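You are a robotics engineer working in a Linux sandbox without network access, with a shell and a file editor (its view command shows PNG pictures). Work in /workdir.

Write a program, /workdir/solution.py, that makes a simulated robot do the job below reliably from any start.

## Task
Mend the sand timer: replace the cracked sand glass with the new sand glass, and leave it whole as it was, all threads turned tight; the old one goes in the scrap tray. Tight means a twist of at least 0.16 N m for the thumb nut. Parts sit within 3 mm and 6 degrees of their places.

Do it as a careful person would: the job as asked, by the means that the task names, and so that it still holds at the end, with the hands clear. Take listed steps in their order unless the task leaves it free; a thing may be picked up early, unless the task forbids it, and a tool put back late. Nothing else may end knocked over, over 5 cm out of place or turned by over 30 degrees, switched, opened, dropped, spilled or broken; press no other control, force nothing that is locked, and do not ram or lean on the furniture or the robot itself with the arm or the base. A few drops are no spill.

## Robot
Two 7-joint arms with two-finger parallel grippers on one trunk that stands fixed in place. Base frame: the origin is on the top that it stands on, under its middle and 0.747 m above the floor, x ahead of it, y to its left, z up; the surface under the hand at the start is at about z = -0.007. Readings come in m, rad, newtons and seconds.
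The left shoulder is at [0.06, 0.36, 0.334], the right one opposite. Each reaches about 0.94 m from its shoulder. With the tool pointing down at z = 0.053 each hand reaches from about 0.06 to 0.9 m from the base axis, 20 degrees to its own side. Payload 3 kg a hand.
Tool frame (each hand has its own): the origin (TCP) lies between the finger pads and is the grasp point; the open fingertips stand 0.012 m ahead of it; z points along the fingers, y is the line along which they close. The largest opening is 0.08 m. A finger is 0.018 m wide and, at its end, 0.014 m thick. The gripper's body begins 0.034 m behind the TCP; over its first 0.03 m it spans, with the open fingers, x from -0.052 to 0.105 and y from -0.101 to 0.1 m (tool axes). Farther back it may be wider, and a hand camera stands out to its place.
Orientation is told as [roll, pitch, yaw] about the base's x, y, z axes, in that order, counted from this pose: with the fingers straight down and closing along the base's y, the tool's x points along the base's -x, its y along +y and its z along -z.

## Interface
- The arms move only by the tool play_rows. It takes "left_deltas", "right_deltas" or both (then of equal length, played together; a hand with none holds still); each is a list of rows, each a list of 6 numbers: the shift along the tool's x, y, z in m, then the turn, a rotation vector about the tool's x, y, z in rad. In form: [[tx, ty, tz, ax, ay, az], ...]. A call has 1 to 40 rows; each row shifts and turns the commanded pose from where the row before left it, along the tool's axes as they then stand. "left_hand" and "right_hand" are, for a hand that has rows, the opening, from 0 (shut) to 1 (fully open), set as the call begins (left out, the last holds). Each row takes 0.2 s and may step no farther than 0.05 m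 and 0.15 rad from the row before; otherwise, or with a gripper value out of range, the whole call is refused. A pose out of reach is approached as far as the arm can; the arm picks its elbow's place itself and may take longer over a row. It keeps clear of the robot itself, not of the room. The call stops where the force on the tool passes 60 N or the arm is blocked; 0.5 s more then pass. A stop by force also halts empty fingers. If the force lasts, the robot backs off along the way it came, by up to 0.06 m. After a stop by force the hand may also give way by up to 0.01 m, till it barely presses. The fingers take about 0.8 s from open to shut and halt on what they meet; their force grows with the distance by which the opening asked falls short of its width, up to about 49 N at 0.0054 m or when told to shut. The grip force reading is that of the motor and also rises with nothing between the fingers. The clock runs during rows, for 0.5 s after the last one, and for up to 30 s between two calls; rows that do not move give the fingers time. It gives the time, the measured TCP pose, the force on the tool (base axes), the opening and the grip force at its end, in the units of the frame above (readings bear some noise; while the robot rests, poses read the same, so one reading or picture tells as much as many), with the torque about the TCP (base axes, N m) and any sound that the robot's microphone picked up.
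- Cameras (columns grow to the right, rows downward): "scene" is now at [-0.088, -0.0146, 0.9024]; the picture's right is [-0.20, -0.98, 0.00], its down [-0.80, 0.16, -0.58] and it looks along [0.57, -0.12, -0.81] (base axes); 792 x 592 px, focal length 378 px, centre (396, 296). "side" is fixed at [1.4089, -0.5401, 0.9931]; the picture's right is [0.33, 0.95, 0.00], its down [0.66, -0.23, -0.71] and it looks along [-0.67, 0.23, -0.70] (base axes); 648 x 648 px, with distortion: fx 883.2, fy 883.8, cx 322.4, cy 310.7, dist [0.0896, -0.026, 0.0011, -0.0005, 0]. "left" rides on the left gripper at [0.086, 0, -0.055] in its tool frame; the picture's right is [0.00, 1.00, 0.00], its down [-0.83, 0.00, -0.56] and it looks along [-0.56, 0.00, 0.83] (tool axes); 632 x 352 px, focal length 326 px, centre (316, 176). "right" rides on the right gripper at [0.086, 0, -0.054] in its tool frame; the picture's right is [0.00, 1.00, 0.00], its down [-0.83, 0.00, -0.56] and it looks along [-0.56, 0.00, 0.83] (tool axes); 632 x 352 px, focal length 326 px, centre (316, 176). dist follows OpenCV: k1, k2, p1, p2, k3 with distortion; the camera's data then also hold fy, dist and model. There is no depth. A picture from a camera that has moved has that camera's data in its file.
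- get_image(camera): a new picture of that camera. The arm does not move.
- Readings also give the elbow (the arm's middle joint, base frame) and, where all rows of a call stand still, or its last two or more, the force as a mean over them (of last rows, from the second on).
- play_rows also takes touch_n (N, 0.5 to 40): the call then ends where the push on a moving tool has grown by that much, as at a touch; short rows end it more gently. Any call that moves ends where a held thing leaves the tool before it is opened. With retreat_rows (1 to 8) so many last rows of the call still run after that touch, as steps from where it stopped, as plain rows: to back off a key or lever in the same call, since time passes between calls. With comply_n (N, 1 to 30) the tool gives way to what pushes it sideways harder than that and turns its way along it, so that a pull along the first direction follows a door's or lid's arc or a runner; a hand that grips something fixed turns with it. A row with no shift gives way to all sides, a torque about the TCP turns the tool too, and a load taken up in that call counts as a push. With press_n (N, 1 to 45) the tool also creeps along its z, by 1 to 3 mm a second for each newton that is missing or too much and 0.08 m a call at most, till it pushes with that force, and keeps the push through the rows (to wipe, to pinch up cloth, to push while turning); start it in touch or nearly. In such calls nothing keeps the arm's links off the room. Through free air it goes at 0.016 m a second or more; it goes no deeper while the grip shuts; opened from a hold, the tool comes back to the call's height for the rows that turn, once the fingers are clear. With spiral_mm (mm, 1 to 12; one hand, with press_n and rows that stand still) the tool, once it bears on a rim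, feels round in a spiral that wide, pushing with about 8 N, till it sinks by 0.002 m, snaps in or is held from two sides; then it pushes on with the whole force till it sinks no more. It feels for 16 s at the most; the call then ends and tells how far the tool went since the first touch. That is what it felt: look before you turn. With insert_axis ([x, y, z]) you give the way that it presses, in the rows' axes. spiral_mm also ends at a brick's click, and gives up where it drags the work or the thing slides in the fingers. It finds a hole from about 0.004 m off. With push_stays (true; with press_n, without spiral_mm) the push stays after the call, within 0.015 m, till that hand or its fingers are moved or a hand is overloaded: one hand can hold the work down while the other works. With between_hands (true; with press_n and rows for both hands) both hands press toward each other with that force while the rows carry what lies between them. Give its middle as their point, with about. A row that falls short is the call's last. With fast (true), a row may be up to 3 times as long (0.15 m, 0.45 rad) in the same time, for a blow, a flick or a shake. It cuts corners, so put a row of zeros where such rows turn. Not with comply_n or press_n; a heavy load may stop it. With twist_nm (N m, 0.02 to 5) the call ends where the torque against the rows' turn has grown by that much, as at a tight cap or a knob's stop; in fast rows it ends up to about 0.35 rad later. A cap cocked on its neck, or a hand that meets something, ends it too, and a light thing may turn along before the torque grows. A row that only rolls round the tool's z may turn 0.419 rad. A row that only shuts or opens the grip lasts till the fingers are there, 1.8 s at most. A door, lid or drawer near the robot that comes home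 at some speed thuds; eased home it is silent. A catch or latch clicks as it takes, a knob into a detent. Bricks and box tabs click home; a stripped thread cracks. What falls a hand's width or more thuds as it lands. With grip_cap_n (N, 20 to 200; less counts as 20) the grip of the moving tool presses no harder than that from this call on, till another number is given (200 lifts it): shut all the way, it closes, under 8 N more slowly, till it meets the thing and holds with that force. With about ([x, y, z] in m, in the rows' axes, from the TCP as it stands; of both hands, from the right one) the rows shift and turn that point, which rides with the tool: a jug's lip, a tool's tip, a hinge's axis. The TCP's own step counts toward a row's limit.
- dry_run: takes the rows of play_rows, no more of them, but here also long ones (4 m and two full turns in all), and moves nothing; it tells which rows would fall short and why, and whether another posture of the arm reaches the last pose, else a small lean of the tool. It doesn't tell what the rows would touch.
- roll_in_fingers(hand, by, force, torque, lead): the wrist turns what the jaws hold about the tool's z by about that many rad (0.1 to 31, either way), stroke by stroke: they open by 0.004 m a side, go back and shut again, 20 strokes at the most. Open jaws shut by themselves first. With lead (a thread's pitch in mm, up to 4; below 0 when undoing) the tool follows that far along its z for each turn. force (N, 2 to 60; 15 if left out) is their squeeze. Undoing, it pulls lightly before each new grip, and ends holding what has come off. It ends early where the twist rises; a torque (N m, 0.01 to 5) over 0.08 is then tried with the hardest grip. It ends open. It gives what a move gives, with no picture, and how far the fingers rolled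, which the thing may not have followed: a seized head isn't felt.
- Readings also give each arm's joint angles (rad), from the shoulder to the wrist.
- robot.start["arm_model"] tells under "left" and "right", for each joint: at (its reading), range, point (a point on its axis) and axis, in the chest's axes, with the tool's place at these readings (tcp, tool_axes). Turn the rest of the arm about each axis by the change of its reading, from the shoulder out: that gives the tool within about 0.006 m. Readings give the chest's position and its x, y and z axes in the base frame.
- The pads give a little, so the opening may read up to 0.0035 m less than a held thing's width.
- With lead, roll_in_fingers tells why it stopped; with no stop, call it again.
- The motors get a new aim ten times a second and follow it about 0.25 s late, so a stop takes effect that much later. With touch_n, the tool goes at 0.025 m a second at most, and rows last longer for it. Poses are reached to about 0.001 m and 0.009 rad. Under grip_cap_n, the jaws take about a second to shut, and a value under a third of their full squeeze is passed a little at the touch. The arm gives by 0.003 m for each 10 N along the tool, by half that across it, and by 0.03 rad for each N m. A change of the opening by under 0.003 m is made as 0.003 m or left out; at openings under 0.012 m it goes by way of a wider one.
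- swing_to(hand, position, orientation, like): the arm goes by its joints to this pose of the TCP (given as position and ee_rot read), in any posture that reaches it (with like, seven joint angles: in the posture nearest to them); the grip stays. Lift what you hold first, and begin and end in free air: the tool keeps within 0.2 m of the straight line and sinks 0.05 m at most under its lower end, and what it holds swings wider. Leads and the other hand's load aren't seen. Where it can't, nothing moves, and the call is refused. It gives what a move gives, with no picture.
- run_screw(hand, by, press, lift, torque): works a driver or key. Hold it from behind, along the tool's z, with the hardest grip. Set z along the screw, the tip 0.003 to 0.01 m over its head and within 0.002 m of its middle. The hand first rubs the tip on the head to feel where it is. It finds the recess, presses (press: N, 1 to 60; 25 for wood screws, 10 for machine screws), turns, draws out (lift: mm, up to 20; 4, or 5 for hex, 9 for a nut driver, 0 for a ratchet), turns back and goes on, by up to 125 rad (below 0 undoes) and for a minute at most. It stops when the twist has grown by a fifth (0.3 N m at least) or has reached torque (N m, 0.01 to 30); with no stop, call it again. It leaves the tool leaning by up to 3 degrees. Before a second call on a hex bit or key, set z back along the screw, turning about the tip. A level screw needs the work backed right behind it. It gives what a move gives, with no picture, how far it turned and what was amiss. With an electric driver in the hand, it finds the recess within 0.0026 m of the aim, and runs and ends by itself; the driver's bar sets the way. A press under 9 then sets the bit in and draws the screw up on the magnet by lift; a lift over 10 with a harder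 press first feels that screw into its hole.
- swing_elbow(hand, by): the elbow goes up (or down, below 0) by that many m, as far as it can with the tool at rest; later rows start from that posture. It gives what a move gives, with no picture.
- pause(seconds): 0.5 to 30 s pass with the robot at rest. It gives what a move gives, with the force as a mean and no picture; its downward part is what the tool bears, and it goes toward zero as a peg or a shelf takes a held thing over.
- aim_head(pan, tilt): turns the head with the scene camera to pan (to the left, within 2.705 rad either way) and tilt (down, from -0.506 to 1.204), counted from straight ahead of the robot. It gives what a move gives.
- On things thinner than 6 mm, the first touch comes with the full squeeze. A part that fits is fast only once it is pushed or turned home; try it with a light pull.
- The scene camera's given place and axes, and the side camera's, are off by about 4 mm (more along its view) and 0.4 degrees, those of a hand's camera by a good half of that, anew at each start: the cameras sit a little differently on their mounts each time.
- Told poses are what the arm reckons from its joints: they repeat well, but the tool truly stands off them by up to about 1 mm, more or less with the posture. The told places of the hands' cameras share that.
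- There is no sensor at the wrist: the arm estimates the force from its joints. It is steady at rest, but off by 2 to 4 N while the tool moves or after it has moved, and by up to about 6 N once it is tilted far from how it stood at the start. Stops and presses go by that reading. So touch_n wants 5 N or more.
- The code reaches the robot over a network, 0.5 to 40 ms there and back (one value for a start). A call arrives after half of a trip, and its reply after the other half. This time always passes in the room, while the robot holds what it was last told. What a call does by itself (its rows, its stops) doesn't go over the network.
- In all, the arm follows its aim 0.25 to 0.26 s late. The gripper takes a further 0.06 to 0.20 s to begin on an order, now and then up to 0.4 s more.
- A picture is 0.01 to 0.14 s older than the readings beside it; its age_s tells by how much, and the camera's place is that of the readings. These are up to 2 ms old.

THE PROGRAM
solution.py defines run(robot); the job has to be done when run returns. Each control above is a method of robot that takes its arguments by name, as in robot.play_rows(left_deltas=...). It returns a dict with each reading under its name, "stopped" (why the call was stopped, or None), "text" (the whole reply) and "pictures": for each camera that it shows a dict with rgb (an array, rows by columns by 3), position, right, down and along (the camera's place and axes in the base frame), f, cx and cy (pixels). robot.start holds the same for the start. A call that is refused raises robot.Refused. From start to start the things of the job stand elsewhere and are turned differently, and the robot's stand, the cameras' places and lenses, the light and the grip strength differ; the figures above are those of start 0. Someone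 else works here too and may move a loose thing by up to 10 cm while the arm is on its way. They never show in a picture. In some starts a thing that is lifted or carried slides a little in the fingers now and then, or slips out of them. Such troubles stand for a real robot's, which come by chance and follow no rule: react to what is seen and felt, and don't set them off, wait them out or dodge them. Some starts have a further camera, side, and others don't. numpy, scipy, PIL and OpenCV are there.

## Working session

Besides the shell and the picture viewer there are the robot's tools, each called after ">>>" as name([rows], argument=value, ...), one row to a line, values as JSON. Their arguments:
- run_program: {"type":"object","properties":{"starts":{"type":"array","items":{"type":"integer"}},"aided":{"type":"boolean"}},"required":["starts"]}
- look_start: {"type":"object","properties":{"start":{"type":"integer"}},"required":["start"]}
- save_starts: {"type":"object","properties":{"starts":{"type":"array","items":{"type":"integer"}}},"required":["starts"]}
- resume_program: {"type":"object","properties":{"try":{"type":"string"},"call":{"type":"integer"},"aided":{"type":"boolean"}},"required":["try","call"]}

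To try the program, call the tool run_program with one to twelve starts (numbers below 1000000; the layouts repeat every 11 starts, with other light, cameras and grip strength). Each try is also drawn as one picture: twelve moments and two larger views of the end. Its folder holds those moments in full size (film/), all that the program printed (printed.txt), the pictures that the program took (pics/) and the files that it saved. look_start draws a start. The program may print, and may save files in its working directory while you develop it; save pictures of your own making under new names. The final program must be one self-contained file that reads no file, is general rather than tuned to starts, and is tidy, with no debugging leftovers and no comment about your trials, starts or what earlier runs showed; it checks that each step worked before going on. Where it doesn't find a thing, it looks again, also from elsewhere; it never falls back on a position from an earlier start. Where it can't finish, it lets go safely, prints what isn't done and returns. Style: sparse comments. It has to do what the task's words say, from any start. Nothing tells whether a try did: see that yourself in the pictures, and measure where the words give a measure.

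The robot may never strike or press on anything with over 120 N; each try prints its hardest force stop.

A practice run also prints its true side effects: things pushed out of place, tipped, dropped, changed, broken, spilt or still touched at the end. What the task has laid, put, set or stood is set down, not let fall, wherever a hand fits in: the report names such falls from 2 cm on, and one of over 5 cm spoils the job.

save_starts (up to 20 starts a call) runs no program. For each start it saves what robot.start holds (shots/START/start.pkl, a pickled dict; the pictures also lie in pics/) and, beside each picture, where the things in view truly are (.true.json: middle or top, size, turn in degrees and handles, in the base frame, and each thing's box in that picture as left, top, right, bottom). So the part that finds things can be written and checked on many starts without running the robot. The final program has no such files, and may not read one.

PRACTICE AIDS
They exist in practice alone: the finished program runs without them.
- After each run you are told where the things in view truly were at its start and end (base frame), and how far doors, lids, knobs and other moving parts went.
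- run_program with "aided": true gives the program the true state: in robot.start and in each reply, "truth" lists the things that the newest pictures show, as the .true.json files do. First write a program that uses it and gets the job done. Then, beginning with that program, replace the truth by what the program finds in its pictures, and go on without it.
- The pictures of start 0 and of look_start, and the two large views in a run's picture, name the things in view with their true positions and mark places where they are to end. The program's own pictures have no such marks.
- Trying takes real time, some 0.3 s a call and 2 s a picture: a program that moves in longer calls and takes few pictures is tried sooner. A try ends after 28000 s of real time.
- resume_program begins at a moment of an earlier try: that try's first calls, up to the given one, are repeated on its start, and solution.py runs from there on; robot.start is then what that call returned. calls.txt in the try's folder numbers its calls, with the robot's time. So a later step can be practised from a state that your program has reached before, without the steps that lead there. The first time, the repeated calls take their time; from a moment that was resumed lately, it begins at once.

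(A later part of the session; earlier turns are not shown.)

```bash
cd /workdir && cat src/d_bench.py src/e_arm.py
```

```text
# ---------------------------------------------------------------- the bench

def disc(radius):
    return cv2.getStructuringElement(cv2.MORPH_ELLIPSE, (2 * radius + 1, 2 * radius + 1))


def apart(points, hull, sides=ring(1.0, count=32).T):
    """How far points lie outside a convex hull, seen from above."""
    return (points @ sides - (hull @ sides).max(0)).max(-1)


class Thing:
    """Something on the bench; its pose is that of its foot. Parts have a grip height, a width and a seat."""

    def __init__(self, name, solids, radius, height, sure, period=0.0, grip=0.0, width=0.0, play=0.0):
        self.name, self.solids, self.radius, self.height = name, solids, radius, height
        self.sure, self.period, self.turns = sure, period, yaws(period, 0.26 if radius < 0.08 else 0.1)
        self.grip, self.width, self.opening = grip, width, width + 2 * play
        rim = solids[0].profile * FLAT if solids[0].profile.shape[1] == 3 else ring(radius)
        self.hull = np.r_[rim, rim + UP * height]
        self.skin = surface(solids)
        self.girths = [(grip - 0.006, width, 180 if width > 1.5 * radius else 10)]
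        self.pose = self.seat = self.rests = self.ledges = None
        self.astray = False

    def belongs(self, seat, rests, ledges):
        """Its place in the timer, and the tilts (degrees) and heights on the timer at which it may lie after a fall."""
        self.seat, self.rests, self.ledges = seat, rests, ledges

    def doubt(self, why):
        """Mark a part as one that has to be looked for afresh; returns the mishap."""
        self.astray = True
        return Trouble(f"the {self.name} {why}")


class Bench:
    """Bare places and tall things on the table, from one picture of the head camera."""
    CELL, CORNER, SIZE, TALLEST = 0.01, np.array([-0.2, -1.0]), (130, 200), 0.28

    def __init__(self, view, near):
        self.view, self.landmark, self.z = view, near, near[2]
        self.top, tone = self.plain(near + np.concatenate([ring(r, count=60) for r in (0.09, 0.13, 0.17)]))
        self.pale = cv2.morphologyEx(np.uint8(tone.min(2) > 0.4) & ~self.top, cv2.MORPH_CLOSE, disc(4))
        self.cells = np.stack(np.meshgrid(*map(np.arange, self.SIZE), [0], indexing="ij"), -1)[:, :, 0] * self.CELL
        self.cells += np.r_[self.CORNER, self.z]
        self.room = self.edge = self.heights = None
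        self.untried = np.ones(self.SIZE)

    def realign(self, shift):
        self.view.camera = upright(shift) @ self.view.camera
        self.z += shift[2]
        self.cells[..., 2] = self.z

    def plain(self, points):
        """The even surface on which most of the points lie, as a mask, and the picture's tones relative to it."""
        tone = np.log(cv2.GaussianBlur(self.view.rgb.astype(np.float32), (0, 0), 1.0) + 15)
        row, col, _ = self.view.cells(self.view.project(points))
        unlike = np.linalg.norm(tone[row, col][:, None] - tone[row, col], axis=2)
        usual = unlike[(unlike < 0.2).sum(1).argmax()] < 0.3
        row, col = row[usual], col[usual]
        tone -= np.median(tone[row, col], axis=0)
        light = tone.mean(2)
        even = np.linalg.norm(cv2.morphologyEx(tone, cv2.MORPH_GRADIENT, disc(1)), axis=2) < 0.16
        like = even & (np.linalg.norm(tone - light[..., None], axis=2) < 0.11) & (np.abs(light) < 0.7)
        labels = ndimage.label(cv2.morphologyEx(np.uint8(like), cv2.MORPH_OPEN, disc(2)))[0]
        votes = np.bincount(labels[row, col], minlength=2)[1:]
        mask = np.isin(labels, 1 + np.flatnonzero(votes >= min(5, votes.max())))
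        return cv2.morphologyEx(np.uint8(mask), cv2.MORPH_CLOSE, disc(3)), tone

    def shows(self, mask, points):
        row, col, seen = self.view.cells(self.view.project(points))
        return (mask[row, col] > 0) & seen

    def behind(self, things):
        mask = np.zeros_like(self.top)
        for thing in things:
            cv2.fillConvexPoly(mask, cv2.convexHull(np.int32(self.view.project(thing.pose.apply(thing.hull)))), 1)
        return cv2.dilate(mask, disc(4))

    def map_out(self, on_table, spare, board):
        """The table goes on behind what stands on it; an unknown pale thing may be as tall as its picture allows."""
        table = cv2.fillConvexPoly(np.zeros_like(self.top), cv2.convexHull(cv2.findNonZero(self.top)), 1)
        bare = cv2.morphologyEx(self.top | self.behind(on_table) & table, cv2.MORPH_CLOSE, disc(3))
        others = [spare, board] if board.pose else [spare]
        if board.pose:
            floor = board.pose.apply(patch(np.linspace(-0.085, 0.085, 10), np.linspace(-0.115, 0.115, 12), 0.008))
            inside = cv2.fillConvexPoly(np.zeros_like(bare), cv2.convexHull(np.int32(self.view.project(floor))), 1)
            bare |= (self.plain(floor)[0] | self.behind([spare])) & inside
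        self.room, self.edge = (ndimage.distance_transform_edt(self.shows(mask, self.cells)) * self.CELL
                                for mask in (bare, table))
        cores = cv2.morphologyEx(self.pale & table & ~self.behind(on_table + others), cv2.MORPH_OPEN, disc(5))
        labels = ndimage.label(cores)[0]
        cores &= np.bincount(labels.ravel())[labels] > 200
        tall = self.pale & (cv2.dilate(cores, disc(10)) | cv2.dilate(cores, disc(30)) & ~table)
        tall = cv2.morphologyEx(tall, cv2.MORPH_CLOSE, disc(7))
        footing = ndimage.binary_dilation(self.shows(tall, self.cells), disc(9))
        heights = np.zeros(self.SIZE)
        for height in np.arange(0.01, self.TALLEST + 0.001, 0.01):
            heights[footing & self.shows(tall, self.cells + UP * height)] = height
        self.heights = ndimage.maximum_filter(heights, footprint=disc(2))

    def avoid(self, place):
        self.untried = np.minimum(self.untried, np.linalg.norm((self.cells - place) * FLAT, axis=2))

    def index(self, points):
        return tuple(np.rint((points[..., :2] - self.CORNER) / self.CELL).astype(int).clip(0, np.array(self.SIZE) - 1).T)

    def clearance(self, points, hulls, pad):
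        """How far the lowest of the points passes over whatever stands on the table; low things get half the pad."""
        heights = self.heights[self.index(points)]
        tops = np.where(heights > 0, heights + self.z, -1.0)
        for hull in hulls:
            near = apart(points, hull) < (pad if np.ptp(hull[:, 2]) > 0.04 else pad / 2)
            tops[near] = np.maximum(tops[near], hull[:, 2].max())
        return float((points[:, 2] - tops).min())


# ---------------------------------------------------------------- moving

class Arm:
    """One arm. Its hand's axes are z up and x the way its camera looks; twist is the wrist's turn from mid-range."""
    FLIP = np.array([-1.0, 1.0, -1.0])
    STILL = [0.0] * 6
    TWIST, TIP, SPAN = 0.75 * math.pi, 0.012, 0.08
    PALM = np.r_[patch(np.linspace(-0.035, 0.035, 4), np.linspace(-0.102, 0.102, 11), 0.034),
                 patch([-0.035, 0.035], np.linspace(-0.102, 0.102, 7), 0.1),
                 patch(np.linspace(-0.112, 0.052, 10), [-0.025, 0, 0.025], 0.045)]
    WRIST = np.r_[ring(0.05, 0.11, 10), ring(0.055, 0.24, 10), patch([-0.065, -0.11], np.linspace(-0.1, 0.1, 7), 0.152),
                  patch([-0.14], np.linspace(-0.1, 0.1, 5), 0.207)]
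    UPPER_ARM, FOREARM = 0.327, 0.393

    def __init__(self, robot, readings, side):
        self.robot, self.readings, self.side = robot, readings, side
        self.sign = 1 if side == "left" else -1
        self.shoulder = np.array([0.06, 0.36 * self.sign])
        self.links = robot.start["arm_model"][side]
        self.chest = Pose(np.array(readings["chest position"], float), np.array(readings["chest axes"], float).T)
        self.mount = upright([0, 0, 0])
        self.calibrated = False
        self.load = self.held = None
        self.aim = self.pose

    def read(self, name):
        return self.readings[f"{self.side}_{name}"]

    @property
    def pose(self):
        return Pose(np.array(self.read("position"), float), Rotation.from_euler("xyz", self.read("ee_rot")).as_matrix())

    def reach(self, p):
        return float(np.linalg.norm(p[:2] - self.shoulder))

    def crowded(self, p):
        """Whether the wrist, over these places, comes too near to the other arm's shoulder."""
        return np.linalg.norm(p[..., :2] - self.shoulder * [1, -1], axis=-1) < 0.33

    def bearing(self, p):
        return math.atan2(p[1] - self.shoulder[1], p[0] - self.shoulder[0])

    def around(self, reach, bearing, z):
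        return np.r_[self.shoulder + reach * np.array([math.cos(bearing), math.sin(bearing)]), z]

    def twist(self, pose):
        return wrap(pose.yaw - self.bearing(pose.p) + self.sign * math.pi / 4)

    def twisted(self, p, twist):
        return upright(p, self.bearing(p) + twist - self.sign * math.pi / 4)

    def aside(self, pose):
        """A quarter turn of the wrist, if possible the way that draws the elbow toward the robot's middle."""
        return self.sign * math.copysign(math.pi / 2, 0.9 - self.sign * self.twist(pose))

    def at_ease(self, pose):
        """Whether the wrist of a leaning hand is neither cramped nor stretched."""
        return 0.3 < self.reach(pose.apply(UP * 0.2)) < 0.75 and abs(self.twist(pose)) < self.TWIST - 0.4 * pose.tilt

    def body(self, pose):
        """Points on the low side of the palm, wrist and forearm."""
        axis, shoulder = pose.R[:, 2], np.r_[self.shoulder, self.chest.p[2]]
        forward = (pose.p - shoulder) * FLAT
        for _ in range(3 if pose.tilt > 0.1 else 1):
            side = unit(np.cross(axis, forward))
            side *= math.copysign(1, side @ np.cross(UP, pose.p - shoulder))
            cuff = Pose(pose.p, np.c_[np.cross(side, axis), side, axis])
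            wrist = cuff.apply(np.array([-0.088, 0, 0.207]))
            span, line = np.linalg.norm(wrist - shoulder), unit(wrist - shoulder)
            along = min((self.UPPER_ARM ** 2 - self.FOREARM ** 2 + span ** 2) / (2 * span), self.UPPER_ARM)
            across = unit(np.cross(UP, line))
            elbow = shoulder + along * line + math.sqrt(max(self.UPPER_ARM ** 2 - along ** 2, 0)) * np.cross(line, across)
            forward = wrist - elbow + 0.21 * np.cross(wrist - elbow, across)
        forearm = np.linspace(wrist, elbow, 12) + 0.058 * unit(np.cross(elbow - wrist, across))
        return np.r_[pose.apply(self.PALM), cuff.apply(self.WRIST),
                     np.concatenate([forearm + y * side for y in np.linspace(-0.1, 0.1, 5)])]

    def fingertips(self, pose, opening):
        return pose.apply(np.r_[patch([-0.01, 0.01], np.linspace(-1, 1, 5) * (opening / 2 + 0.014), -self.TIP),
                                patch([0], np.array([-1, 1]) * (opening / 2 + 0.025), 0.008)])

    def room(self, pose, opening, width, points):
        """How far the hand stays off points as it comes along its axis to a pose and then shuts to a width."""
        x, y, z = pose.local(points).T
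        y, half = np.abs(y), opening / 2
        blocks = [(-0.009, 0.009, width / 2, half + 0.015, -self.TIP), (-0.011, 0.011, half, half + 0.025, 0.008),
                  (-0.013, 0.013, half, half + 0.035, 0.021), (-0.033, 0.033, -1, 0.102, 0.034),
                  (-0.112, 0.052, -1, 0.025, 0.044)]
        return min(np.max([x0 - x, x - x1, y0 - y, y - y1, z0 - z], axis=0).min() for x0, x1, y0, y1, z0 in blocks)

    def underside(self, pose):
        """The arm's low points and those of its load; one that is held askew may swing down."""
        points = [self.body(pose), self.fingertips(pose, self.read("opening"))]
        if self.load:
            points.append((pose @ self.held).apply(self.load.hull))
        if self.load and self.load.astray:
            points.append(pose.p + self.load.hull - UP * self.load.height)
        return np.concatenate(points)

    def play(self, rows, **options):
        """Play rows given in the hand's axes; returns why they stopped, if they did."""
        for first in range(0, len(rows), 40):
            part = [(np.array(row, float) * np.r_[self.FLIP, self.FLIP]).tolist() for row in rows[first:first + 40]]
            reply = self.robot.play_rows(**{f"{self.side}_deltas": part}, **options)
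            self.readings.update(reply)
            for row in rows[first:first + 40]:
                self.aim = self.aim @ upright([0, 0, 0]).nudged(row)
            if reply["stopped"]:
                self.aim = self.pose
            if self.load and ("left the tool" in str(reply["stopped"])
                              or self.read("opening") < (0.004 if self.load.astray else self.load.width - 0.007)):
                raise Dropped
            if "leant on" in reply["text"] and options.get("touch_n"):
                raise Trouble(f"the {self.side} arm met something")
            if reply["stopped"]:
                return reply["stopped"]
        return None

    def hand_at(self, joints):
        pose, links = self.chest, self.links
        for point, axis, angle in zip(np.array(links["point"]), np.array(links["axis"]), joints - links["at"]):
            R = Rotation.from_rotvec(axis * angle).as_matrix()
            pose = pose @ Pose(point - R @ point, R)
        return pose @ Pose(np.array(links["tcp"]), np.array(links["tool_axes"]).T * self.FLIP)

    def posture(self, pose, guess, roll, weight):
        """The fit of the joint angles to a pose, with the upper arm's roll drawn toward a value."""
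        def errors(joints):
            off = pose.inverse() @ self.hand_at(joints)
            return np.r_[5 * off.p, Rotation.from_matrix(off.R).as_rotvec(), weight * (joints[2] - roll)]

        low, high = np.array(self.links["range"]).T + [[0.05], [-0.05]]
        return least_squares(errors, np.clip(guess, low + 0.01, high - 0.01), bounds=(low, high), max_nfev=30)

    def reaches(self, pose):
        """Whether the arm gets to a pose clear of the other shoulder and with its elbow up, as body() takes it to be."""
        if self.crowded(pose.apply(UP * 0.25)):
            return False
        guess = [-self.sign * self.bearing(pose.p), 0.3, 0, 2, 0, 0.8, self.sign * self.twist(pose) - math.pi / 4]
        fit = self.posture(pose, guess, 0.0, 0.01)
        return np.abs(fit.fun[:6]).max() < 0.005 and abs(fit.x[2]) < 0.35

    def square_elbow(self):
        """The elbow wanders sideways as the wrist turns; bring it back over the shoulder, with the hand at rest."""
        for _ in range(4):
            now = np.array(self.read("joint angles"), float)
            if abs(now[2]) < 0.25:
                return
            like = self.posture(self.aim, now, now[2] - np.clip(now[2], -0.4, 0.4), 1.0).x
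            try:
                self.readings.update(self.robot.swing_to(
                    hand=self.side, position=self.aim.p.tolist(), like=like.tolist(),
                    orientation=Rotation.from_matrix(self.aim.R).as_euler("xyz").tolist()))
            except self.robot.Refused:
                return

    def path(self, start, goal, count, heights=None):
        """Poses along an arc round the shoulder, which keeps the elbow from swinging out behind."""
        ends = [np.r_[self.reach(pose.p), self.bearing(pose.p), pose.p[2], self.twist(pose),
                      Rotation.from_matrix(turn_z(-pose.yaw) @ pose.R).as_rotvec()] for pose in (start, goal)]
        way = np.linspace(*ends, count + 1)
        if heights is not None:
            way[1:-1, 2] = np.interp(np.linspace(0, 1, count + 1), np.linspace(0, 1, len(heights)), heights)[1:-1]
        return [self.twisted(self.around(*x[:3]), x[3]).nudged(np.r_[0, 0, 0, x[4:]]) for x in way]

    def rows_to(self, goal, count, heights=None):
        poses = self.path(self.aim, goal, count, heights if count > 1 else None)
        steps = [a.inverse() @ b for a, b in zip(poses, poses[1:])]
        return np.array([np.r_[s.p, Rotation.from_matrix(s.R).as_rotvec()] for s in steps])

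    def glide(self, goal, step, heights=None):
        count = 1
        while True:
            rows = self.rows_to(goal, count, heights)
            excess = max(np.linalg.norm(rows[:, :3], axis=1).max() / step, np.linalg.norm(rows[:, 3:], axis=1).max() / 0.145)
            if excess <= 1 and (heights is None or count > 3):
                break
            count = max(count + 1, math.ceil(count * excess))
        stopped = self.play(list(rows) + [self.STILL])
        if stopped:
            raise Trouble(f"the {self.side} arm was stopped: {stopped}")

    def move(self, goal, step=0.04, within=0.01):
        """Go through free air to a pose, and correct the place where that falls short."""
        self.aim = Pose(self.pose.p + np.clip(self.aim.p - self.pose.p, -5e-4, 5e-4), self.aim.R)
        off = goal.inverse() @ self.aim
        if np.linalg.norm(off.p) > 1e-4 or Rotation.from_matrix(off.R).magnitude() > 0.001:
            self.glide(goal, step)
        for _ in range(2):
            miss = goal.p - self.pose.p
            if np.linalg.norm(miss) > 0.015:
                self.aim = self.pose
                raise Trouble(f"the {self.side} arm doesn't reach {goal.p.round(2)}")
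            if np.linalg.norm(miss) > within:
                self.shift(0.7 * miss)

    def rise_to(self, z, step=0.03):
        self.move(Pose(np.r_[self.aim.p[:2], z], self.aim.R), step)

    def shift(self, by, count=1, **options):
        """A step in the base's axes from where the arm was last sent."""
        return self.play([np.r_[by @ self.aim.R / count, 0, 0, 0]] * count + [self.STILL], **options)

    def roll(self, angle, by=np.zeros(3), about=np.zeros(3), rate=0.41, **options):
        """Turn about the hand's z through the point `about` of the hand, while going `by` in the base's axes."""
        count = max(1, math.ceil(abs(angle) / rate), math.ceil(np.linalg.norm(by) / 0.008))
        rows = [np.r_[by @ self.aim.R @ turn_z(angle * k / count) / count + about - turn_z(angle / count) @ about,
                      0, 0, angle / count] for k in range(count)]
        return self.play(rows + [self.STILL], **options)

    def wind(self, twist, by=np.zeros(3)):
        self.roll(twist - self.twist(self.aim), by)

    def rock(self, angle):
        """Dip the hand a little and tip it to and fro about the line between the pads."""
        dip, tip, still = np.r_[0, 0, -0.0015, 0, 0, 0], np.r_[0, 0, 0, 0, angle / 2, 0], self.STILL
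        self.play([dip, still, still, tip, tip, still, *[-tip] * 4, still, tip, tip, -dip], about=[0, 0, 0.008])

    def ease(self):
        """Stop pushing on whatever holds the hand."""
        self.play([np.r_[(self.pose.p - self.aim.p) @ self.aim.R, 0, 0, 0]])

    def lower(self, goal, up=UP):
        """Feel straight down to a pose; returns how far short of it the hand was stopped."""
        for _ in range(5):
            depth = (self.pose.p - goal.p) @ up
            if depth < 0.0005 or not self.shift(-up * depth, math.ceil(depth / 0.002), touch_n=5):
                break
            if depth - (self.pose.p - goal.p) @ up < 0.0006:
                break
        return (self.pose.p - goal.p) @ up

    def heft(self, up=UP):
        """Lift what is gripped a little; false if it is much heavier than any part."""
        idle = self.read("ft_force")[2]
        for _ in range(2):
            self.shift(up * 0.006, 3)
            if idle - self.read("ft_force")[2] > 6:
                return False
        return True

    def jaws(self, opening, **options):
        self.play([self.STILL], **{f"{self.side}_hand": float(np.clip(opening / self.SPAN, 0, 1))}, **options)
        return self.read("opening")

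    def shut(self, gently=False):
        return self.jaws(0.0, grip_cap_n=20 if gently else 200)

    def look(self):
        view = View(self.robot.get_image(camera=self.side)["pictures"][self.side])
        view.camera = view.camera @ self.mount
        view.hand, half = self.pose, self.read("opening") / 2
        finger = np.r_[patch([-0.011, 0.011], [half - 0.001, half + 0.016], -0.014),
                       patch([-0.011, 0.011], [half - 0.001, half + 0.017], 0.002),
                       patch([-0.014, 0.014], [half + 0.002, half + 0.036], 0.034)]
        for side in (1, -1):
            view.cover(view.hand.apply(finger * [1, side, 1]))
        return view
```

```bash
cd /workdir && sed -n 1,270p src/f_job.py
```

```text
# ---------------------------------------------------------------- the job

PITCH, THREAD, STROKE, TIGHT = 0.001, 0.0061, 2 * Arm.TWIST, 0.16
ANY_HEADING, ANY_TWIST, SIDES = np.arange(36) * TURN / 36, np.linspace(-2.2, 2.2, 23), np.arange(3) * TURN / 3
LEANING, MARGINS = turn_y(-0.95), (0.028, 0.018, 0.01)
Hold = namedtuple("Hold", "cost hand width opening held")


class Job:
    def __init__(self, robot):
        self.robot, self.readings = robot, dict(robot.start)
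        self.arms = [Arm(robot, self.readings, side) for side in ("left", "right")]
        self.frame = Thing("timer", FRAME, 0.058, 0.183, 0.36, TURN / 3, PLATE_Z + 0.0247, 0.0258, 0.003)
        self.tray = Thing("scrap tray", TRAY, 0.1, 0.03, 0.5, math.pi)
        self.board = Thing("spares board", BOARD, 0.16, 0.014, 0.4, math.pi)
        self.nuts = [Thing(f"{which} thumb nut", NUT, 0.012, NUT_H, 0.45, 0, 0.0165, 0.023, 0.003)
                     for which in ("first", "second", "third")]
        self.plate = Thing("top plate", PLATE, 0.058, PLATE_H, 0.45, TURN / 3, 0.0237, 0.0258, 0.008)
        self.cup = Thing("cup", CUP, 0.025, CUP_H, 0.45, 0, 0.014, 0.0484, 0.0043)
        self.old = Thing("cracked glass", GLASS, 0.024, GLASS_H, 0.28, 0, 0.118, 0.03, 0.007)
        self.new = Thing("new glass", GLASS + SAND, 0.024, GLASS_H, 0.35, 0, 0.118, 0.03, 0.007)
        for nut, post in zip(self.nuts, POSTS):
            nut.belongs(post + UP * NUT_Z, (0, 90, 180), [NUT_Z])
            nut.girths += [(0.005, nut.width, 180), (0.015, nut.width, 180)]
        self.plate.belongs(UP * PLATE_Z, (0, 17, 160, 180), [PLATE_Z, STUD_Z])
        self.cup.belongs(UP * CUP_Z, (0, 25, 90), [CUP_Z, SEAT_Z])
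        self.cup.girths += [(0.003, self.cup.width, 180)]
        for glass in (self.old, self.new):
            glass.belongs(UP * SEAT_Z, (0, 15, 70, 90), [SEAT_Z])
            glass.girths += [(0.087, 0.046, 180), (0.029, 0.046, 180)]
        self.things = [self.frame, self.tray, self.board, self.plate, self.cup, self.old, self.new] + self.nuts
        self.fitted = {part: 0.0 for part in [self.old, self.cup, self.plate] + self.nuts}
        self.twists, self.missed = {}, []
        self.bench = self.arm = self.home = None

    # -------- what stands where

    def where(self, thing):
        if thing in self.fitted:
            return self.frame.pose @ upright(thing.seat + UP * self.fitted[thing])
        return thing.pose

    def model(self, thing, rough=False):
        """The solids by which a thing is known. The timer's loose-fitting parts only serve for a rough search,
        and the little that shows of a stud above the plate counts threefold."""
        if thing is not self.frame:
            return thing.solids
        solids = FRAME + STUDS * 2 * (self.plate in self.fitted)
        for part, rise in self.fitted.items():
            if part in self.nuts:
                solids += moved(NUT, part.seat + UP * rise)
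            elif part is self.plate and rough:
                solids += moved(DISC, part.seat)
            elif part in (self.plate, self.cup):
                solids += blind(moved(part.solids, part.seat))
        return solids

    def mistaken(self, thing, pose):
        """Whether another thing that looks the same is known to be at a pose."""
        middle = UP * thing.height / 2
        return any(np.linalg.norm(pose.apply(middle) - self.where(twin).apply(middle)) < thing.radius
                   for twin in self.things if twin is not thing and twin.height == thing.height)

    def obstacles(self, but=None):
        left_out = [but, *self.fitted] + [arm.load for arm in self.arms]
        return [t.pose.apply(t.hull) for t in self.things if t.pose is not None and t not in left_out]

    def clearance(self, pose, but=None, arm=None, pad=0.015):
        return self.bench.clearance((arm or self.arm).underside(pose), self.obstacles(but), pad)

    def raised(self, pose, arm=None, gap=0.01):
        """A pose lifted clear of whatever stands under the arm."""
        rise = np.clip(gap - self.clearance(pose, arm=arm), 0, max(self.bench.z + 0.45 - pose.p[2], 0))
        return Pose(pose.p + UP * rise, pose.R)

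    def head_view(self, pan=None):
        if pan is not None:
            self.readings.update(self.robot.aim_head(pan=pan, tilt=0.95))
        return View(self.robot.get_image(camera="scene")["pictures"]["scene"])

    def survey(self):
        for arm in self.arms:
            self.retire(arm)
        whole = self.model(self.frame, True)
        middle = np.array([0.5, 0.0, 0.0])
        for pan in (None, 0.0, -0.5, 0.5):
            view = self.head_view(pan)
            score, pose = search(view, whole, middle, 0.6, yaws(TURN / 3, 0.5), keep=6)[0]
            if score > self.frame.sure:
                self.frame.pose, self.bench = pose, Bench(view, pose.p)
                self.tray.pose, self.new.pose = (self.spot_from_afar(view, thing) for thing in (self.tray, self.new))
                if self.tray.pose and self.new.pose:
                    score, pose = search(view, BOARD, self.new.pose.p, 0.12, yaws(math.pi, 0.06))[0]
                    self.board.pose = pose if score > self.board.sure else None
                    self.bench.map_out([self.frame, self.tray], self.new, self.board)
                    return
        raise Trouble("the timer, the tray and the new glass aren't all to be seen")

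    def spot_from_afar(self, view, thing):
        found = search(view, self.model(thing, True), np.array([0.5, 0, self.bench.z]), 0.6, thing.turns, keep=10)
        found = [(score, pose) for score, pose in found if score > 0.9 * thing.sure]
        if thing is self.tray:
            rim = TRAY[0].profile
            found = [(score + 0.5 * self.bench.shows(self.bench.top, pose.apply(rim * [1.4, 1.3, 0.5])).mean()
                      - 0.5 * self.bench.shows(self.bench.top, pose.apply(rim * [0.6, 0.6, 0.5])).mean(), pose)
                     for score, pose in found]
        if thing is not self.frame:
            found = [(score, pose) for score, pose in found if np.linalg.norm(pose.p - self.frame.pose.p) > 0.05]
        return max(found, key=FIRST)[1] if found else None

    def look(self):
        view = self.arm.look()
        if self.arm.load:
            for s in self.arm.load.solids:
                view.cover((view.hand @ self.arm.held).apply(
                    s.at + np.concatenate([ring(r + 0.002, z) for r, z in s.profile])))
        return view

    def recognise(self, view, thing, radius):
        """Move a thing to where a picture shows it, if that is within radius of its last place."""
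        pose, solids, near, plate_score = thing.pose, self.model(thing), 0.008, 1.0
        if radius > 0.02:
            rough, rises = self.model(thing, True), (-0.008, 0.0, 0.008) if radius > 0.1 else (0.0,)
            found = search(view, rough, pose.p, radius, [pose.R @ R for R in thing.turns], rises, 6)
            pose = max(((score + 0.1 * math.log(len(view.hits(rough, pose)) + 1) - self.mistaken(thing, pose), pose)
                        for score, pose in found), key=FIRST)[1]
        if thing is self.frame and self.plate in self.fitted:
            plate_score, plate = search(view, moved(DISC, self.plate.seat) + blind(solids), pose.p, near)[0]
            pose, near = Pose(plate.p, pose.R), 0.002
        score, pose = search(view, solids, pose.p, near, [pose.R @ R for R in yaws(thing.period, 0.03)], keep=3)[0]
        if min(score, plate_score) < thing.sure or self.mistaken(thing, pose):
            return False
        yaw = thing.pose.yaw + wrap(pose.yaw - thing.pose.yaw, thing.period or TURN)
        pose = upright(np.r_[pose.p[:2], thing.pose.p[2]], yaw)
        thing.pose = refine([view], solids, pose, [0.003, 0.003, 0, 0, 0, 0.05 * bool(thing.period)])[0]
        return True

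    def overlooking(self, p, twist, height=0.34):
        """High over a place, leaning so that the camera looks nearly straight down; the elbow stays in front."""
        arm = self.arm
        outward = 0.07 * math.cos(twist - arm.sign * math.pi / 4)
        reach = np.clip(arm.reach(p) + outward, 0.32 + 0.48 * height, 0.73) - outward
        return arm.twisted(arm.around(reach, arm.bearing(p), self.bench.z + height), twist).nudged([0, 0, 0, 0, 0.35, 0])

    def seek(self, thing):
        """Look for a thing from high up and from several sides, then with the head."""
        for twist in np.array([0.8, 2.3, -0.8]) * self.arm.sign:
            self.travel(self.overlooking(thing.pose.p, twist))
            if self.recognise(self.look(), thing, 0.14):
                return
        if thing.rests:
            raise thing.doubt("isn't where it was")
        self.retire(self.arm)
        pose = self.spot_from_afar(self.head_view(), thing)
        if pose is None:
            raise Trouble(f"the {thing.name} isn't to be seen")
        thing.pose = upright(np.r_[pose.p[:2], thing.pose.p[2]], pose.yaw)

    def sight(self, thing, station, radius=0.008):
        """Go to station(), a pose near the thing, until the thing is seen from there where it is thought to be."""
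        for _ in range(5):
            self.travel(station())
            view, before = self.look(), thing.pose
            if not self.recognise(view, thing, radius):
                if not self.recognise(view, thing, 0.04):
                    self.seek(thing)
            elif np.linalg.norm(thing.pose.p - before.p) < 0.005 + radius / 8:
                return view
        raise thing.doubt("can't be made out")

    def pinpoint(self, thing, station):
        """Come to station() by way of a view at right angles, since a camera is sure only across its view."""
        arm, solids = self.arm, self.model(thing)
        for _ in range(3):
            first = self.sight(thing, lambda: self.raised(station().nudged([0, 0, 0, 0, 0, arm.aside(station())])))
            self.travel(station())
            views, pose = [first, self.look()], thing.pose
            if thing is self.frame:
                pose = sweep(views, solids, pose.p, 0.002, [pose.R @ R for R in yaws(0.1, 0.012)], [0.0], 0.08, 1.0)[0][0][1]
            else:
                shifts = np.outer(np.arange(-14, 15) * 0.001, unit(first.camera.p - pose.apply(UP * thing.height / 2)))
                pose = Pose(pose.p + shifts[views[1].scan(solids, pose, shifts, 2.5).argmax()], pose.R)
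            pose = refine(views, solids, pose, [0.003, 0.003, 0.001, 0, 0, 0.05 * bool(thing.period)])[0]
            if min(view.score(solids, pose) for view in views) > 0.8 * thing.sure:
                level = thing is self.frame or abs(pose.p[2] - thing.pose.p[2]) < 0.002
                thing.pose = Pose(np.r_[pose.p[:2], thing.pose.p[2]], pose.R) if level else pose
                return views
            self.seek(thing)
        raise thing.doubt("can't be made out")

    # -------- getting about

    @staticmethod
    def outside(arm, pose):
        """The same lean with the wrist at half reach and high up, where it is free to bend and straighten."""
        reach = 0.58 + arm.reach(pose.p) - arm.reach(pose.apply(UP * 0.2))
        above = arm.twisted(arm.around(reach, arm.bearing(pose.p), 0.33), arm.twist(pose))
        return Pose(above.p, above.R @ turn_z(-pose.yaw) @ pose.R)

    def retire(self, arm):
        goal = arm.twisted(arm.around(0.52, 0.5 * arm.sign, 0.42), arm.sign * math.pi / 4)
        if np.linalg.norm(arm.aim.p - goal.p) < 0.01:
            return
        if arm.aim.tilt > 0.5:
            self.travel(self.outside(arm, arm.aim), arm)
        if self.arm:
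            self.travel(goal, arm)
        else:
            arm.move(goal, 0.045, 0.02)

    def travel(self, goal, arm=None):
        """Go to a pose, just high enough to clear everything on the way even if the load slides down a little."""
        arm = arm or self.arm
        distance = np.linalg.norm((goal.p - arm.aim.p)[:2])
        if distance > 0.015 or abs(arm.twist(goal) - arm.twist(arm.aim)) > 0.1:
            gap = 0.03 if arm.load and distance > 0.05 else 0.01
            way = np.array([self.raised(pose, arm, gap).p for pose in arm.path(arm.aim, goal, 30)])
            spans = np.linalg.norm(way[:, None, :2] - way[:, :2], axis=2)
            heights = (way[:, 2] - 0.8 * np.maximum(spans - 0.03, 0)).max(1)
            arm.rise_to(heights[0])
            arm.square_elbow()
            arm.glide(Pose(np.r_[goal.p[:2], heights[-1]], goal.R), 0.035, heights)
            arm.square_elbow()
        arm.move(goal, 0.03, 0.002)

    def margin(self, pose, but, arm=None):
        """How much room the hand has all round at a pose; below zero, how deep it would go into something."""
        for pad in MARGINS + (0.003,):
            clearance = self.clearance(pose, but, arm, pad)
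            if clearance > 0.004:
                return pad
        return 0.1 * clearance - 0.02

    def roomiest(self, p, headings, but, others=()):
        """The hand's pose at p with the most room and the least twist; the other headings serve if none has room."""
        def merit(heading):
            twist = self.arm.twist(upright(p, heading))
            return (self.margin(upright(p, heading), but) - 0.002 * abs(twist - self.arm.sign * 0.4)
                    + 0.02 * (heading in headings) - (abs(twist) > Arm.TWIST + 0.05))

        return upright(p, max([*headings, *others], key=merit))

    def use(self, *places, part=None):
        """Work with the arm that reaches these places best and has room to take the part."""
        def strain(arm):
            reaches, room = np.array([arm.reach(p) for p in places]), 0.0
            if part and part not in self.fitted:
                room = max(self.margin(arm.twisted(part.pose.apply(UP * part.grip), t), part, arm) for t in ANY_TWIST)
            return (np.abs(reaches - 0.5).max() + 2 * (reaches.max() > 0.77) + 2 * arm.crowded(np.array(places)).any()
                    - 15 * room - 0.12 * (arm is self.arm))

        best, idle = sorted(self.arms, key=strain)
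        self.retire(idle)
        self.switch_to(best)

    def switch_to(self, arm):
        if arm is not self.arm:
            for each in self.arms:
                self.retire(each)
            self.arm = arm
        if not arm.calibrated:
            self.calibrate()

    def calibrate(self):
        """Find how the hand's camera really sits, from three sides of the timer and a touch on it."""
        arm, frame = self.arm, self.frame
        solids = self.model(frame)
        for _ in range(3):
```

```bash
cd /workdir && sed -n 271,506p src/f_job.py
```

```text
            self.seek(frame)
            self.travel(arm.twisted(frame.pose.apply(UP * 0.245), TURN / 3))
            views = [self.look()]
            for _ in range(2):
                arm.roll(-TURN / 3)
                views.append(self.look())
            turns = [frame.pose.R @ turn_z(a) for a in (-0.06, 0, 0.06)]
            found = [search(v, solids, frame.pose.p, 0.018, turns, np.arange(-5, 6) * 0.003)[0] for v in views]
            if min(score for score, _ in found) > frame.sure:
                break
        else:
            raise Trouble("the timer can't be made out")
        terms = np.concatenate([np.c_[np.eye(3), -v.camera.R] for v in views] + [np.c_[np.zeros((3, 3)), np.eye(3) / 10]])
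        x = np.linalg.lstsq(terms, np.concatenate([pose.p for _, pose in found] + [np.zeros(3)]), rcond=None)[0]
        arm.mount = upright(x[3:])
        for view in views:
            view.camera = view.camera @ arm.mount
        pose, rest = refine(views, solids, Pose(x[:3], found[0][1].R), [0.003] * 3 + [0, 0, 0.05], [0.002] * 3 + [0.005] * 3)
        first = not any(a.calibrated for a in self.arms)
        table = self.feel_table(pose) if first else frame.pose.p[2]
        arm.mount = arm.mount @ rest @ upright(UP @ views[0].camera.R * (table - pose.p[2]))
        frame.pose = upright(np.r_[pose.p[:2], table], pose.yaw)
        arm.calibrated = True
        if first:
            self.realign(frame.pose.p - self.bench.landmark)

    def realign(self, shift):
        """The head camera is about as far off for everything as it was for the timer, unless that has been moved."""
        bench = self.bench
        shift = shift if np.linalg.norm(shift) < 0.03 else shift * UP
        bench.realign(shift)
        for thing, height in ((self.tray, 0), (self.board, 0), (self.new, 0.008)):
            if thing.pose:
                thing.pose = upright(np.r_[(thing.pose.p + shift)[:2], bench.z + height], thing.pose.yaw)
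        bench.map_out([self.frame, self.tray], self.new, self.board)

    def feel_table(self, timer):
        arm, knob = self.arm, PLATE_Z + PLATE_H + Arm.TIP
        arm.shut()
        arm.move(Pose(timer.apply(UP * (knob + 0.014)), arm.pose.R), 0.02, 0.002)
        if arm.lower(upright(timer.apply(UP * (knob - 0.016)))) < 0.001:
            raise Trouble("the timer's knob isn't felt where it is seen")
        table = arm.pose.p[2] - knob
        arm.rise_to(table + knob + 0.04)
        return table

    # -------- taking and setting down

    def headings(self, part):
        """Parts in the timer are held between two posts; so is the plate, from a side that lets it go back as it was."""
        if part not in self.fitted and part is not self.plate:
            return ANY_HEADING
        return self.where(part).yaw + SIDES[np.abs(wrap(self.arm.twist(self.frame.pose) + SIDES)) < Arm.TWIST]

    def grasp(self, part):
        arm = self.arm
        if abs(arm.shut(part in (self.old, self.new)) - part.width + 0.001) > 0.004:
            arm.jaws(part.opening)
            return False
        part.pose = self.where(part)
        held = arm.pose.inverse() @ part.pose
        arm.load, arm.held = part, upright(held.p * [1, 0, 1], held.yaw)
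        return True

    def take(self, part):
        arm = self.arm
        if part in self.nuts and part in self.fitted:
            return self.unscrew(part)
        landmark = self.frame if part in self.fitted else part

        def station():
            hand = self.roomiest(self.where(part).apply(UP * part.grip), self.headings(part), landmark,
                                 ANY_HEADING if part is self.plate else ())
            if landmark is part and self.margin(hand, part) < 0:
                raise part.doubt("stands too close to something")
            return hand.nudged([0, 0, 0.06, 0, 0, 0])

        arm.jaws(max(part.opening, 0.035))
        self.pinpoint(landmark, station)
        hand = upright(self.where(part).apply(UP * part.grip), arm.aim.yaw)
        arm.move(hand.nudged([0, 0, 0.02, 0, 0, 0]), 0.02, 0.0007)
        if arm.lower(hand) > 0.002 or not self.grasp(part):
            raise part.doubt("can't be gripped")
        self.fitted.pop(part, None)
        arm.shift(UP * 0.024, 8)
        arm.shift(UP * 0.02, 2)

    def gauge(self):
        """Measure how the load sits in the fingers; it may have slid down in them."""
        arm, part = self.arm, self.arm.load
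        view = arm.look()
        view.camera = view.hand.inverse() @ view.camera
        shifts = np.array([(x, 0, z) for x in np.arange(-12, 13) for z in np.arange(-28, 9)]) * 5e-4
        scores = view.scan(part.solids, arm.held, shifts, 2.0) - np.abs(shifts) @ [25, 0, 6]
        pose = Pose(arm.held.p + shifts[scores.argmax()], arm.held.R)
        pose = refine([view], part.solids, pose, [3e-4, 2e-4, 0.002, 0.01, 0.01, 0.05 * bool(part.period)])[0]
        if view.score(part.solids, pose) > part.sure:
            arm.held = pose

    def set_down(self, goal, leeway):
        """Lower the load onto a pose and let go. If it is held up sooner or not at all, lift it again
        and return how much too high it ended."""
        arm, part = self.arm, self.arm.load
        hand = goal @ arm.held.inverse()
        top = max(arm.pose.p[2], hand.p[2] + leeway + 0.004)
        arm.move(Pose(np.r_[hand.p[:2], top], hand.R), 0.02, 0.001)
        arm.move(hand.nudged([0, 0, leeway + 0.004, 0, 0, 0]), 0.015, 0.0004)
        if arm.lower(hand.nudged([0, 0, -0.004, 0, 0, 0])) > 0.0065:
            self.gauge()
        miss = (arm.pose @ arm.held).p[2] - goal.p[2]
        if abs(miss) > 0.003:
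            arm.rise_to(top, 0.01)
            return miss
        part.pose = arm.pose @ arm.held
        self.let_go(part, part.pose, (0.04, 0.08, 0.12) * 2)
        arm.shift(arm.aim.R[:, 2] * 0.012, 3)
        return 0.0

    def let_go(self, part, pose, rocks):
        """Open the fingers till a part is seen clear of both, and return that picture.
        A part may cling to a pad: rocking the hand wipes it off, and a new grip centres it."""
        arm, load, play = self.arm, self.arm.load, (part.opening - part.width) / 2
        shifts = patch(np.arange(-7, 8) * 5e-4, np.arange(-play - 0.002, play + 0.002, 5e-4), 0) @ arm.aim.R.T
        arm.load = None
        for angle in rocks:
            if angle:
                arm.jaws(part.width + 0.003)
                arm.rock(angle)
            arm.jaws(part.opening)
            view = arm.look()
            scores = view.scan(part.solids, pose, shifts, 2.0)
            if scores.max() < 0.8 * part.sure:
                raise part.doubt("doesn't stay put") if load else Trouble(f"the {part.name} isn't between the fingers")
            aside = view.hand.local(pose.apply(UP * part.grip) + shifts[scores.argmax()])[1]
            if abs(aside) < min(play - 0.0011, 0.003):
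                return view
            arm.jaws(part.width - 0.001)
        arm.load = load
        raise Trouble(f"the {part.name} clings to the fingers")

    def free_place(self, part, hulls, stances=(), lying=False):
        """The best bare place for a part, turned as the hand is to be; stances are further hand poses that need room."""
        arm, bench, radius, timer = self.arm, self.bench, part.radius, self.frame
        hulls = hulls + [timer.pose.p + timer.hull * [1.25, 1.25, 1]]
        places = bench.cells[::2, ::2][bench.room[::2, ::2] > radius + 0.012]
        gap = np.min([apart(places, hull) for hull in hulls], axis=0) - radius
        room, edge, untried = (grid[bench.index(places)] for grid in (bench.room, bench.edge, bench.untried))
        reach, distance = (np.linalg.norm(places[:, :2] - p[:2], axis=1) for p in (arm.shoulder, timer.pose.p))
        ways = np.linspace(timer.pose.p, places, 12)
        beyond = np.any([apart(ways, t.pose.apply(t.hull)) < -0.01 for t in (self.tray, self.board) if t.pose], axis=(0, 1))
        wants = [0.15 - np.abs(reach - 0.53), edge - 0.1, room - radius - 0.03 - 0.06 * lying, gap - 0.025 - 0.035 * lying,
                 2 * (distance - 0.15 - radius / 2), 3 * (untried - 2 * radius - 0.03)]
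        cost = distance + 0.25 * beyond - 3 * np.minimum(wants, 0).sum(0)
        usable = np.flatnonzero((gap > 0.015) & (places[:, 0] > 0.2) & (reach > 0.29) & (reach < 0.76) & ~arm.crowded(places))
        twists = sorted(ANY_TWIST, key=lambda twist: abs(twist - 0.4 * arm.sign))
        ends = patch([-part.height / 2, part.height / 2], [0], 0) * lying

        def fits(points):
            return min(bench.room[bench.index(points)].min(), *(apart(points, hull).min() for hull in hulls)) > 0.02

        def clear(hand, pad):
            return bench.clearance(np.r_[arm.body(hand), arm.fingertips(hand, part.opening + 0.006)], hulls, pad) > 0.01

        for _, k, pad in sorted((cost[k] - 6 * pad, k, pad) for k in usable for pad in MARGINS):
            wrist = arm.body(upright(places[k] + UP * part.grip))[len(Arm.PALM):]
            for twist in twists if lying or bench.clearance(wrist, hulls, pad) > 0.01 else ():
                spot = arm.twisted(places[k], twist)
                hands = [spot @ stance for stance in stances]
                if (all(map(arm.at_ease, hands)) and fits(spot.apply(ends)) and all(clear(hand, pad) for hand in hands)
                        and (lying or clear(spot @ upright(UP * part.grip), pad)) and all(map(arm.reaches, hands))):
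                    return spot
        return None

    def put(self, part, place, heading):
        arm = self.arm
        goal = upright(place, heading + arm.held.yaw)
        self.travel((goal @ arm.held.inverse()).nudged([0, 0, 0.045, 0, 0, 0]))
        self.gauge()
        if self.set_down(goal, NUT_H):
            self.bench.avoid(place)
            raise part.doubt("doesn't come down flat")
        part.pose = upright(np.r_[part.pose.p[:2], place[2]], part.pose.yaw)
        arm.shift(UP * 0.04, 3)

    def park(self, part):
        """Set a part aside, leaving room for the larger ones that are still to come and for the glass in the tray."""
        hulls = self.obstacles() + [self.tray.pose.apply(self.old.hull)]
        for later in (self.plate, self.cup):
            if later in self.fitted and self.old in self.fitted and later.radius > part.radius:
                spot = self.free_place(later, hulls)
                hulls += [spot.p + ring(max(later.radius, 0.043), later.height)] if spot else []
        spot = self.free_place(part, hulls) or self.free_place(part, self.obstacles())
        if not spot:
            raise Stuck(f"there is no room for the {part.name}")
        self.put(part, spot.p, spot.yaw)

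    def scrap(self, part):
        arm, tray = self.arm, self.tray
        self.sight(tray, lambda: self.raised(arm.twisted(tray.pose.p, arm.sign * 0.8) @ upright([-0.04, 0, 0.18])), 0.1)
        place = tray.pose.apply(UP * 0.004)
        self.put(part, place, self.roomiest(place + UP * part.grip, ANY_HEADING, tray).yaw)

    def scrapped(self):
        if self.old in self.fitted or self.old is self.arm.load:
            return False
        skin = self.tray.pose.local(self.old.pose.apply(self.old.skin))
        return apart(skin, TRAY[0].profile).max() < 0 and skin[:, 2].min() < 0.012

    def fit(self, part):
        """Set the glass, the cup or the plate in its place in the timer."""
        arm, frame = self.arm, self.frame

        def station():
            p = frame.pose.apply(UP * (frame.height + 0.012 - arm.held.p[2]))
            sides = frame.pose.yaw + SIDES - arm.held.yaw * (part is self.plate)
            return self.roomiest(p, sides[:1] if part is self.plate else sides, frame, sides)

        for _ in range(4):
            self.pinpoint(frame, station)
            hand = arm.aim
            self.gauge()
            yaw = hand.yaw + arm.held.yaw
            if part.period:
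                yaw += wrap(frame.pose.yaw - yaw, part.period)
            seat = upright(frame.pose.apply(part.seat), yaw)
            miss = self.set_down(seat, 0.021 if part is self.plate else 0.01)
            if miss < 0 and part is self.cup:
                raise self.new.doubt("isn't felt under the cup")
            if not miss:
                break
        else:
            raise part.doubt("doesn't go into its place")
        self.fitted[part] = 0.0
        arm.rise_to(frame.pose.p[2] + 0.23)
        if search(self.look(), part.solids, seat.p, 0.004, [seat.R])[0][0] < 0.8 * part.sure:
            raise part.doubt("isn't seen in its place")
```

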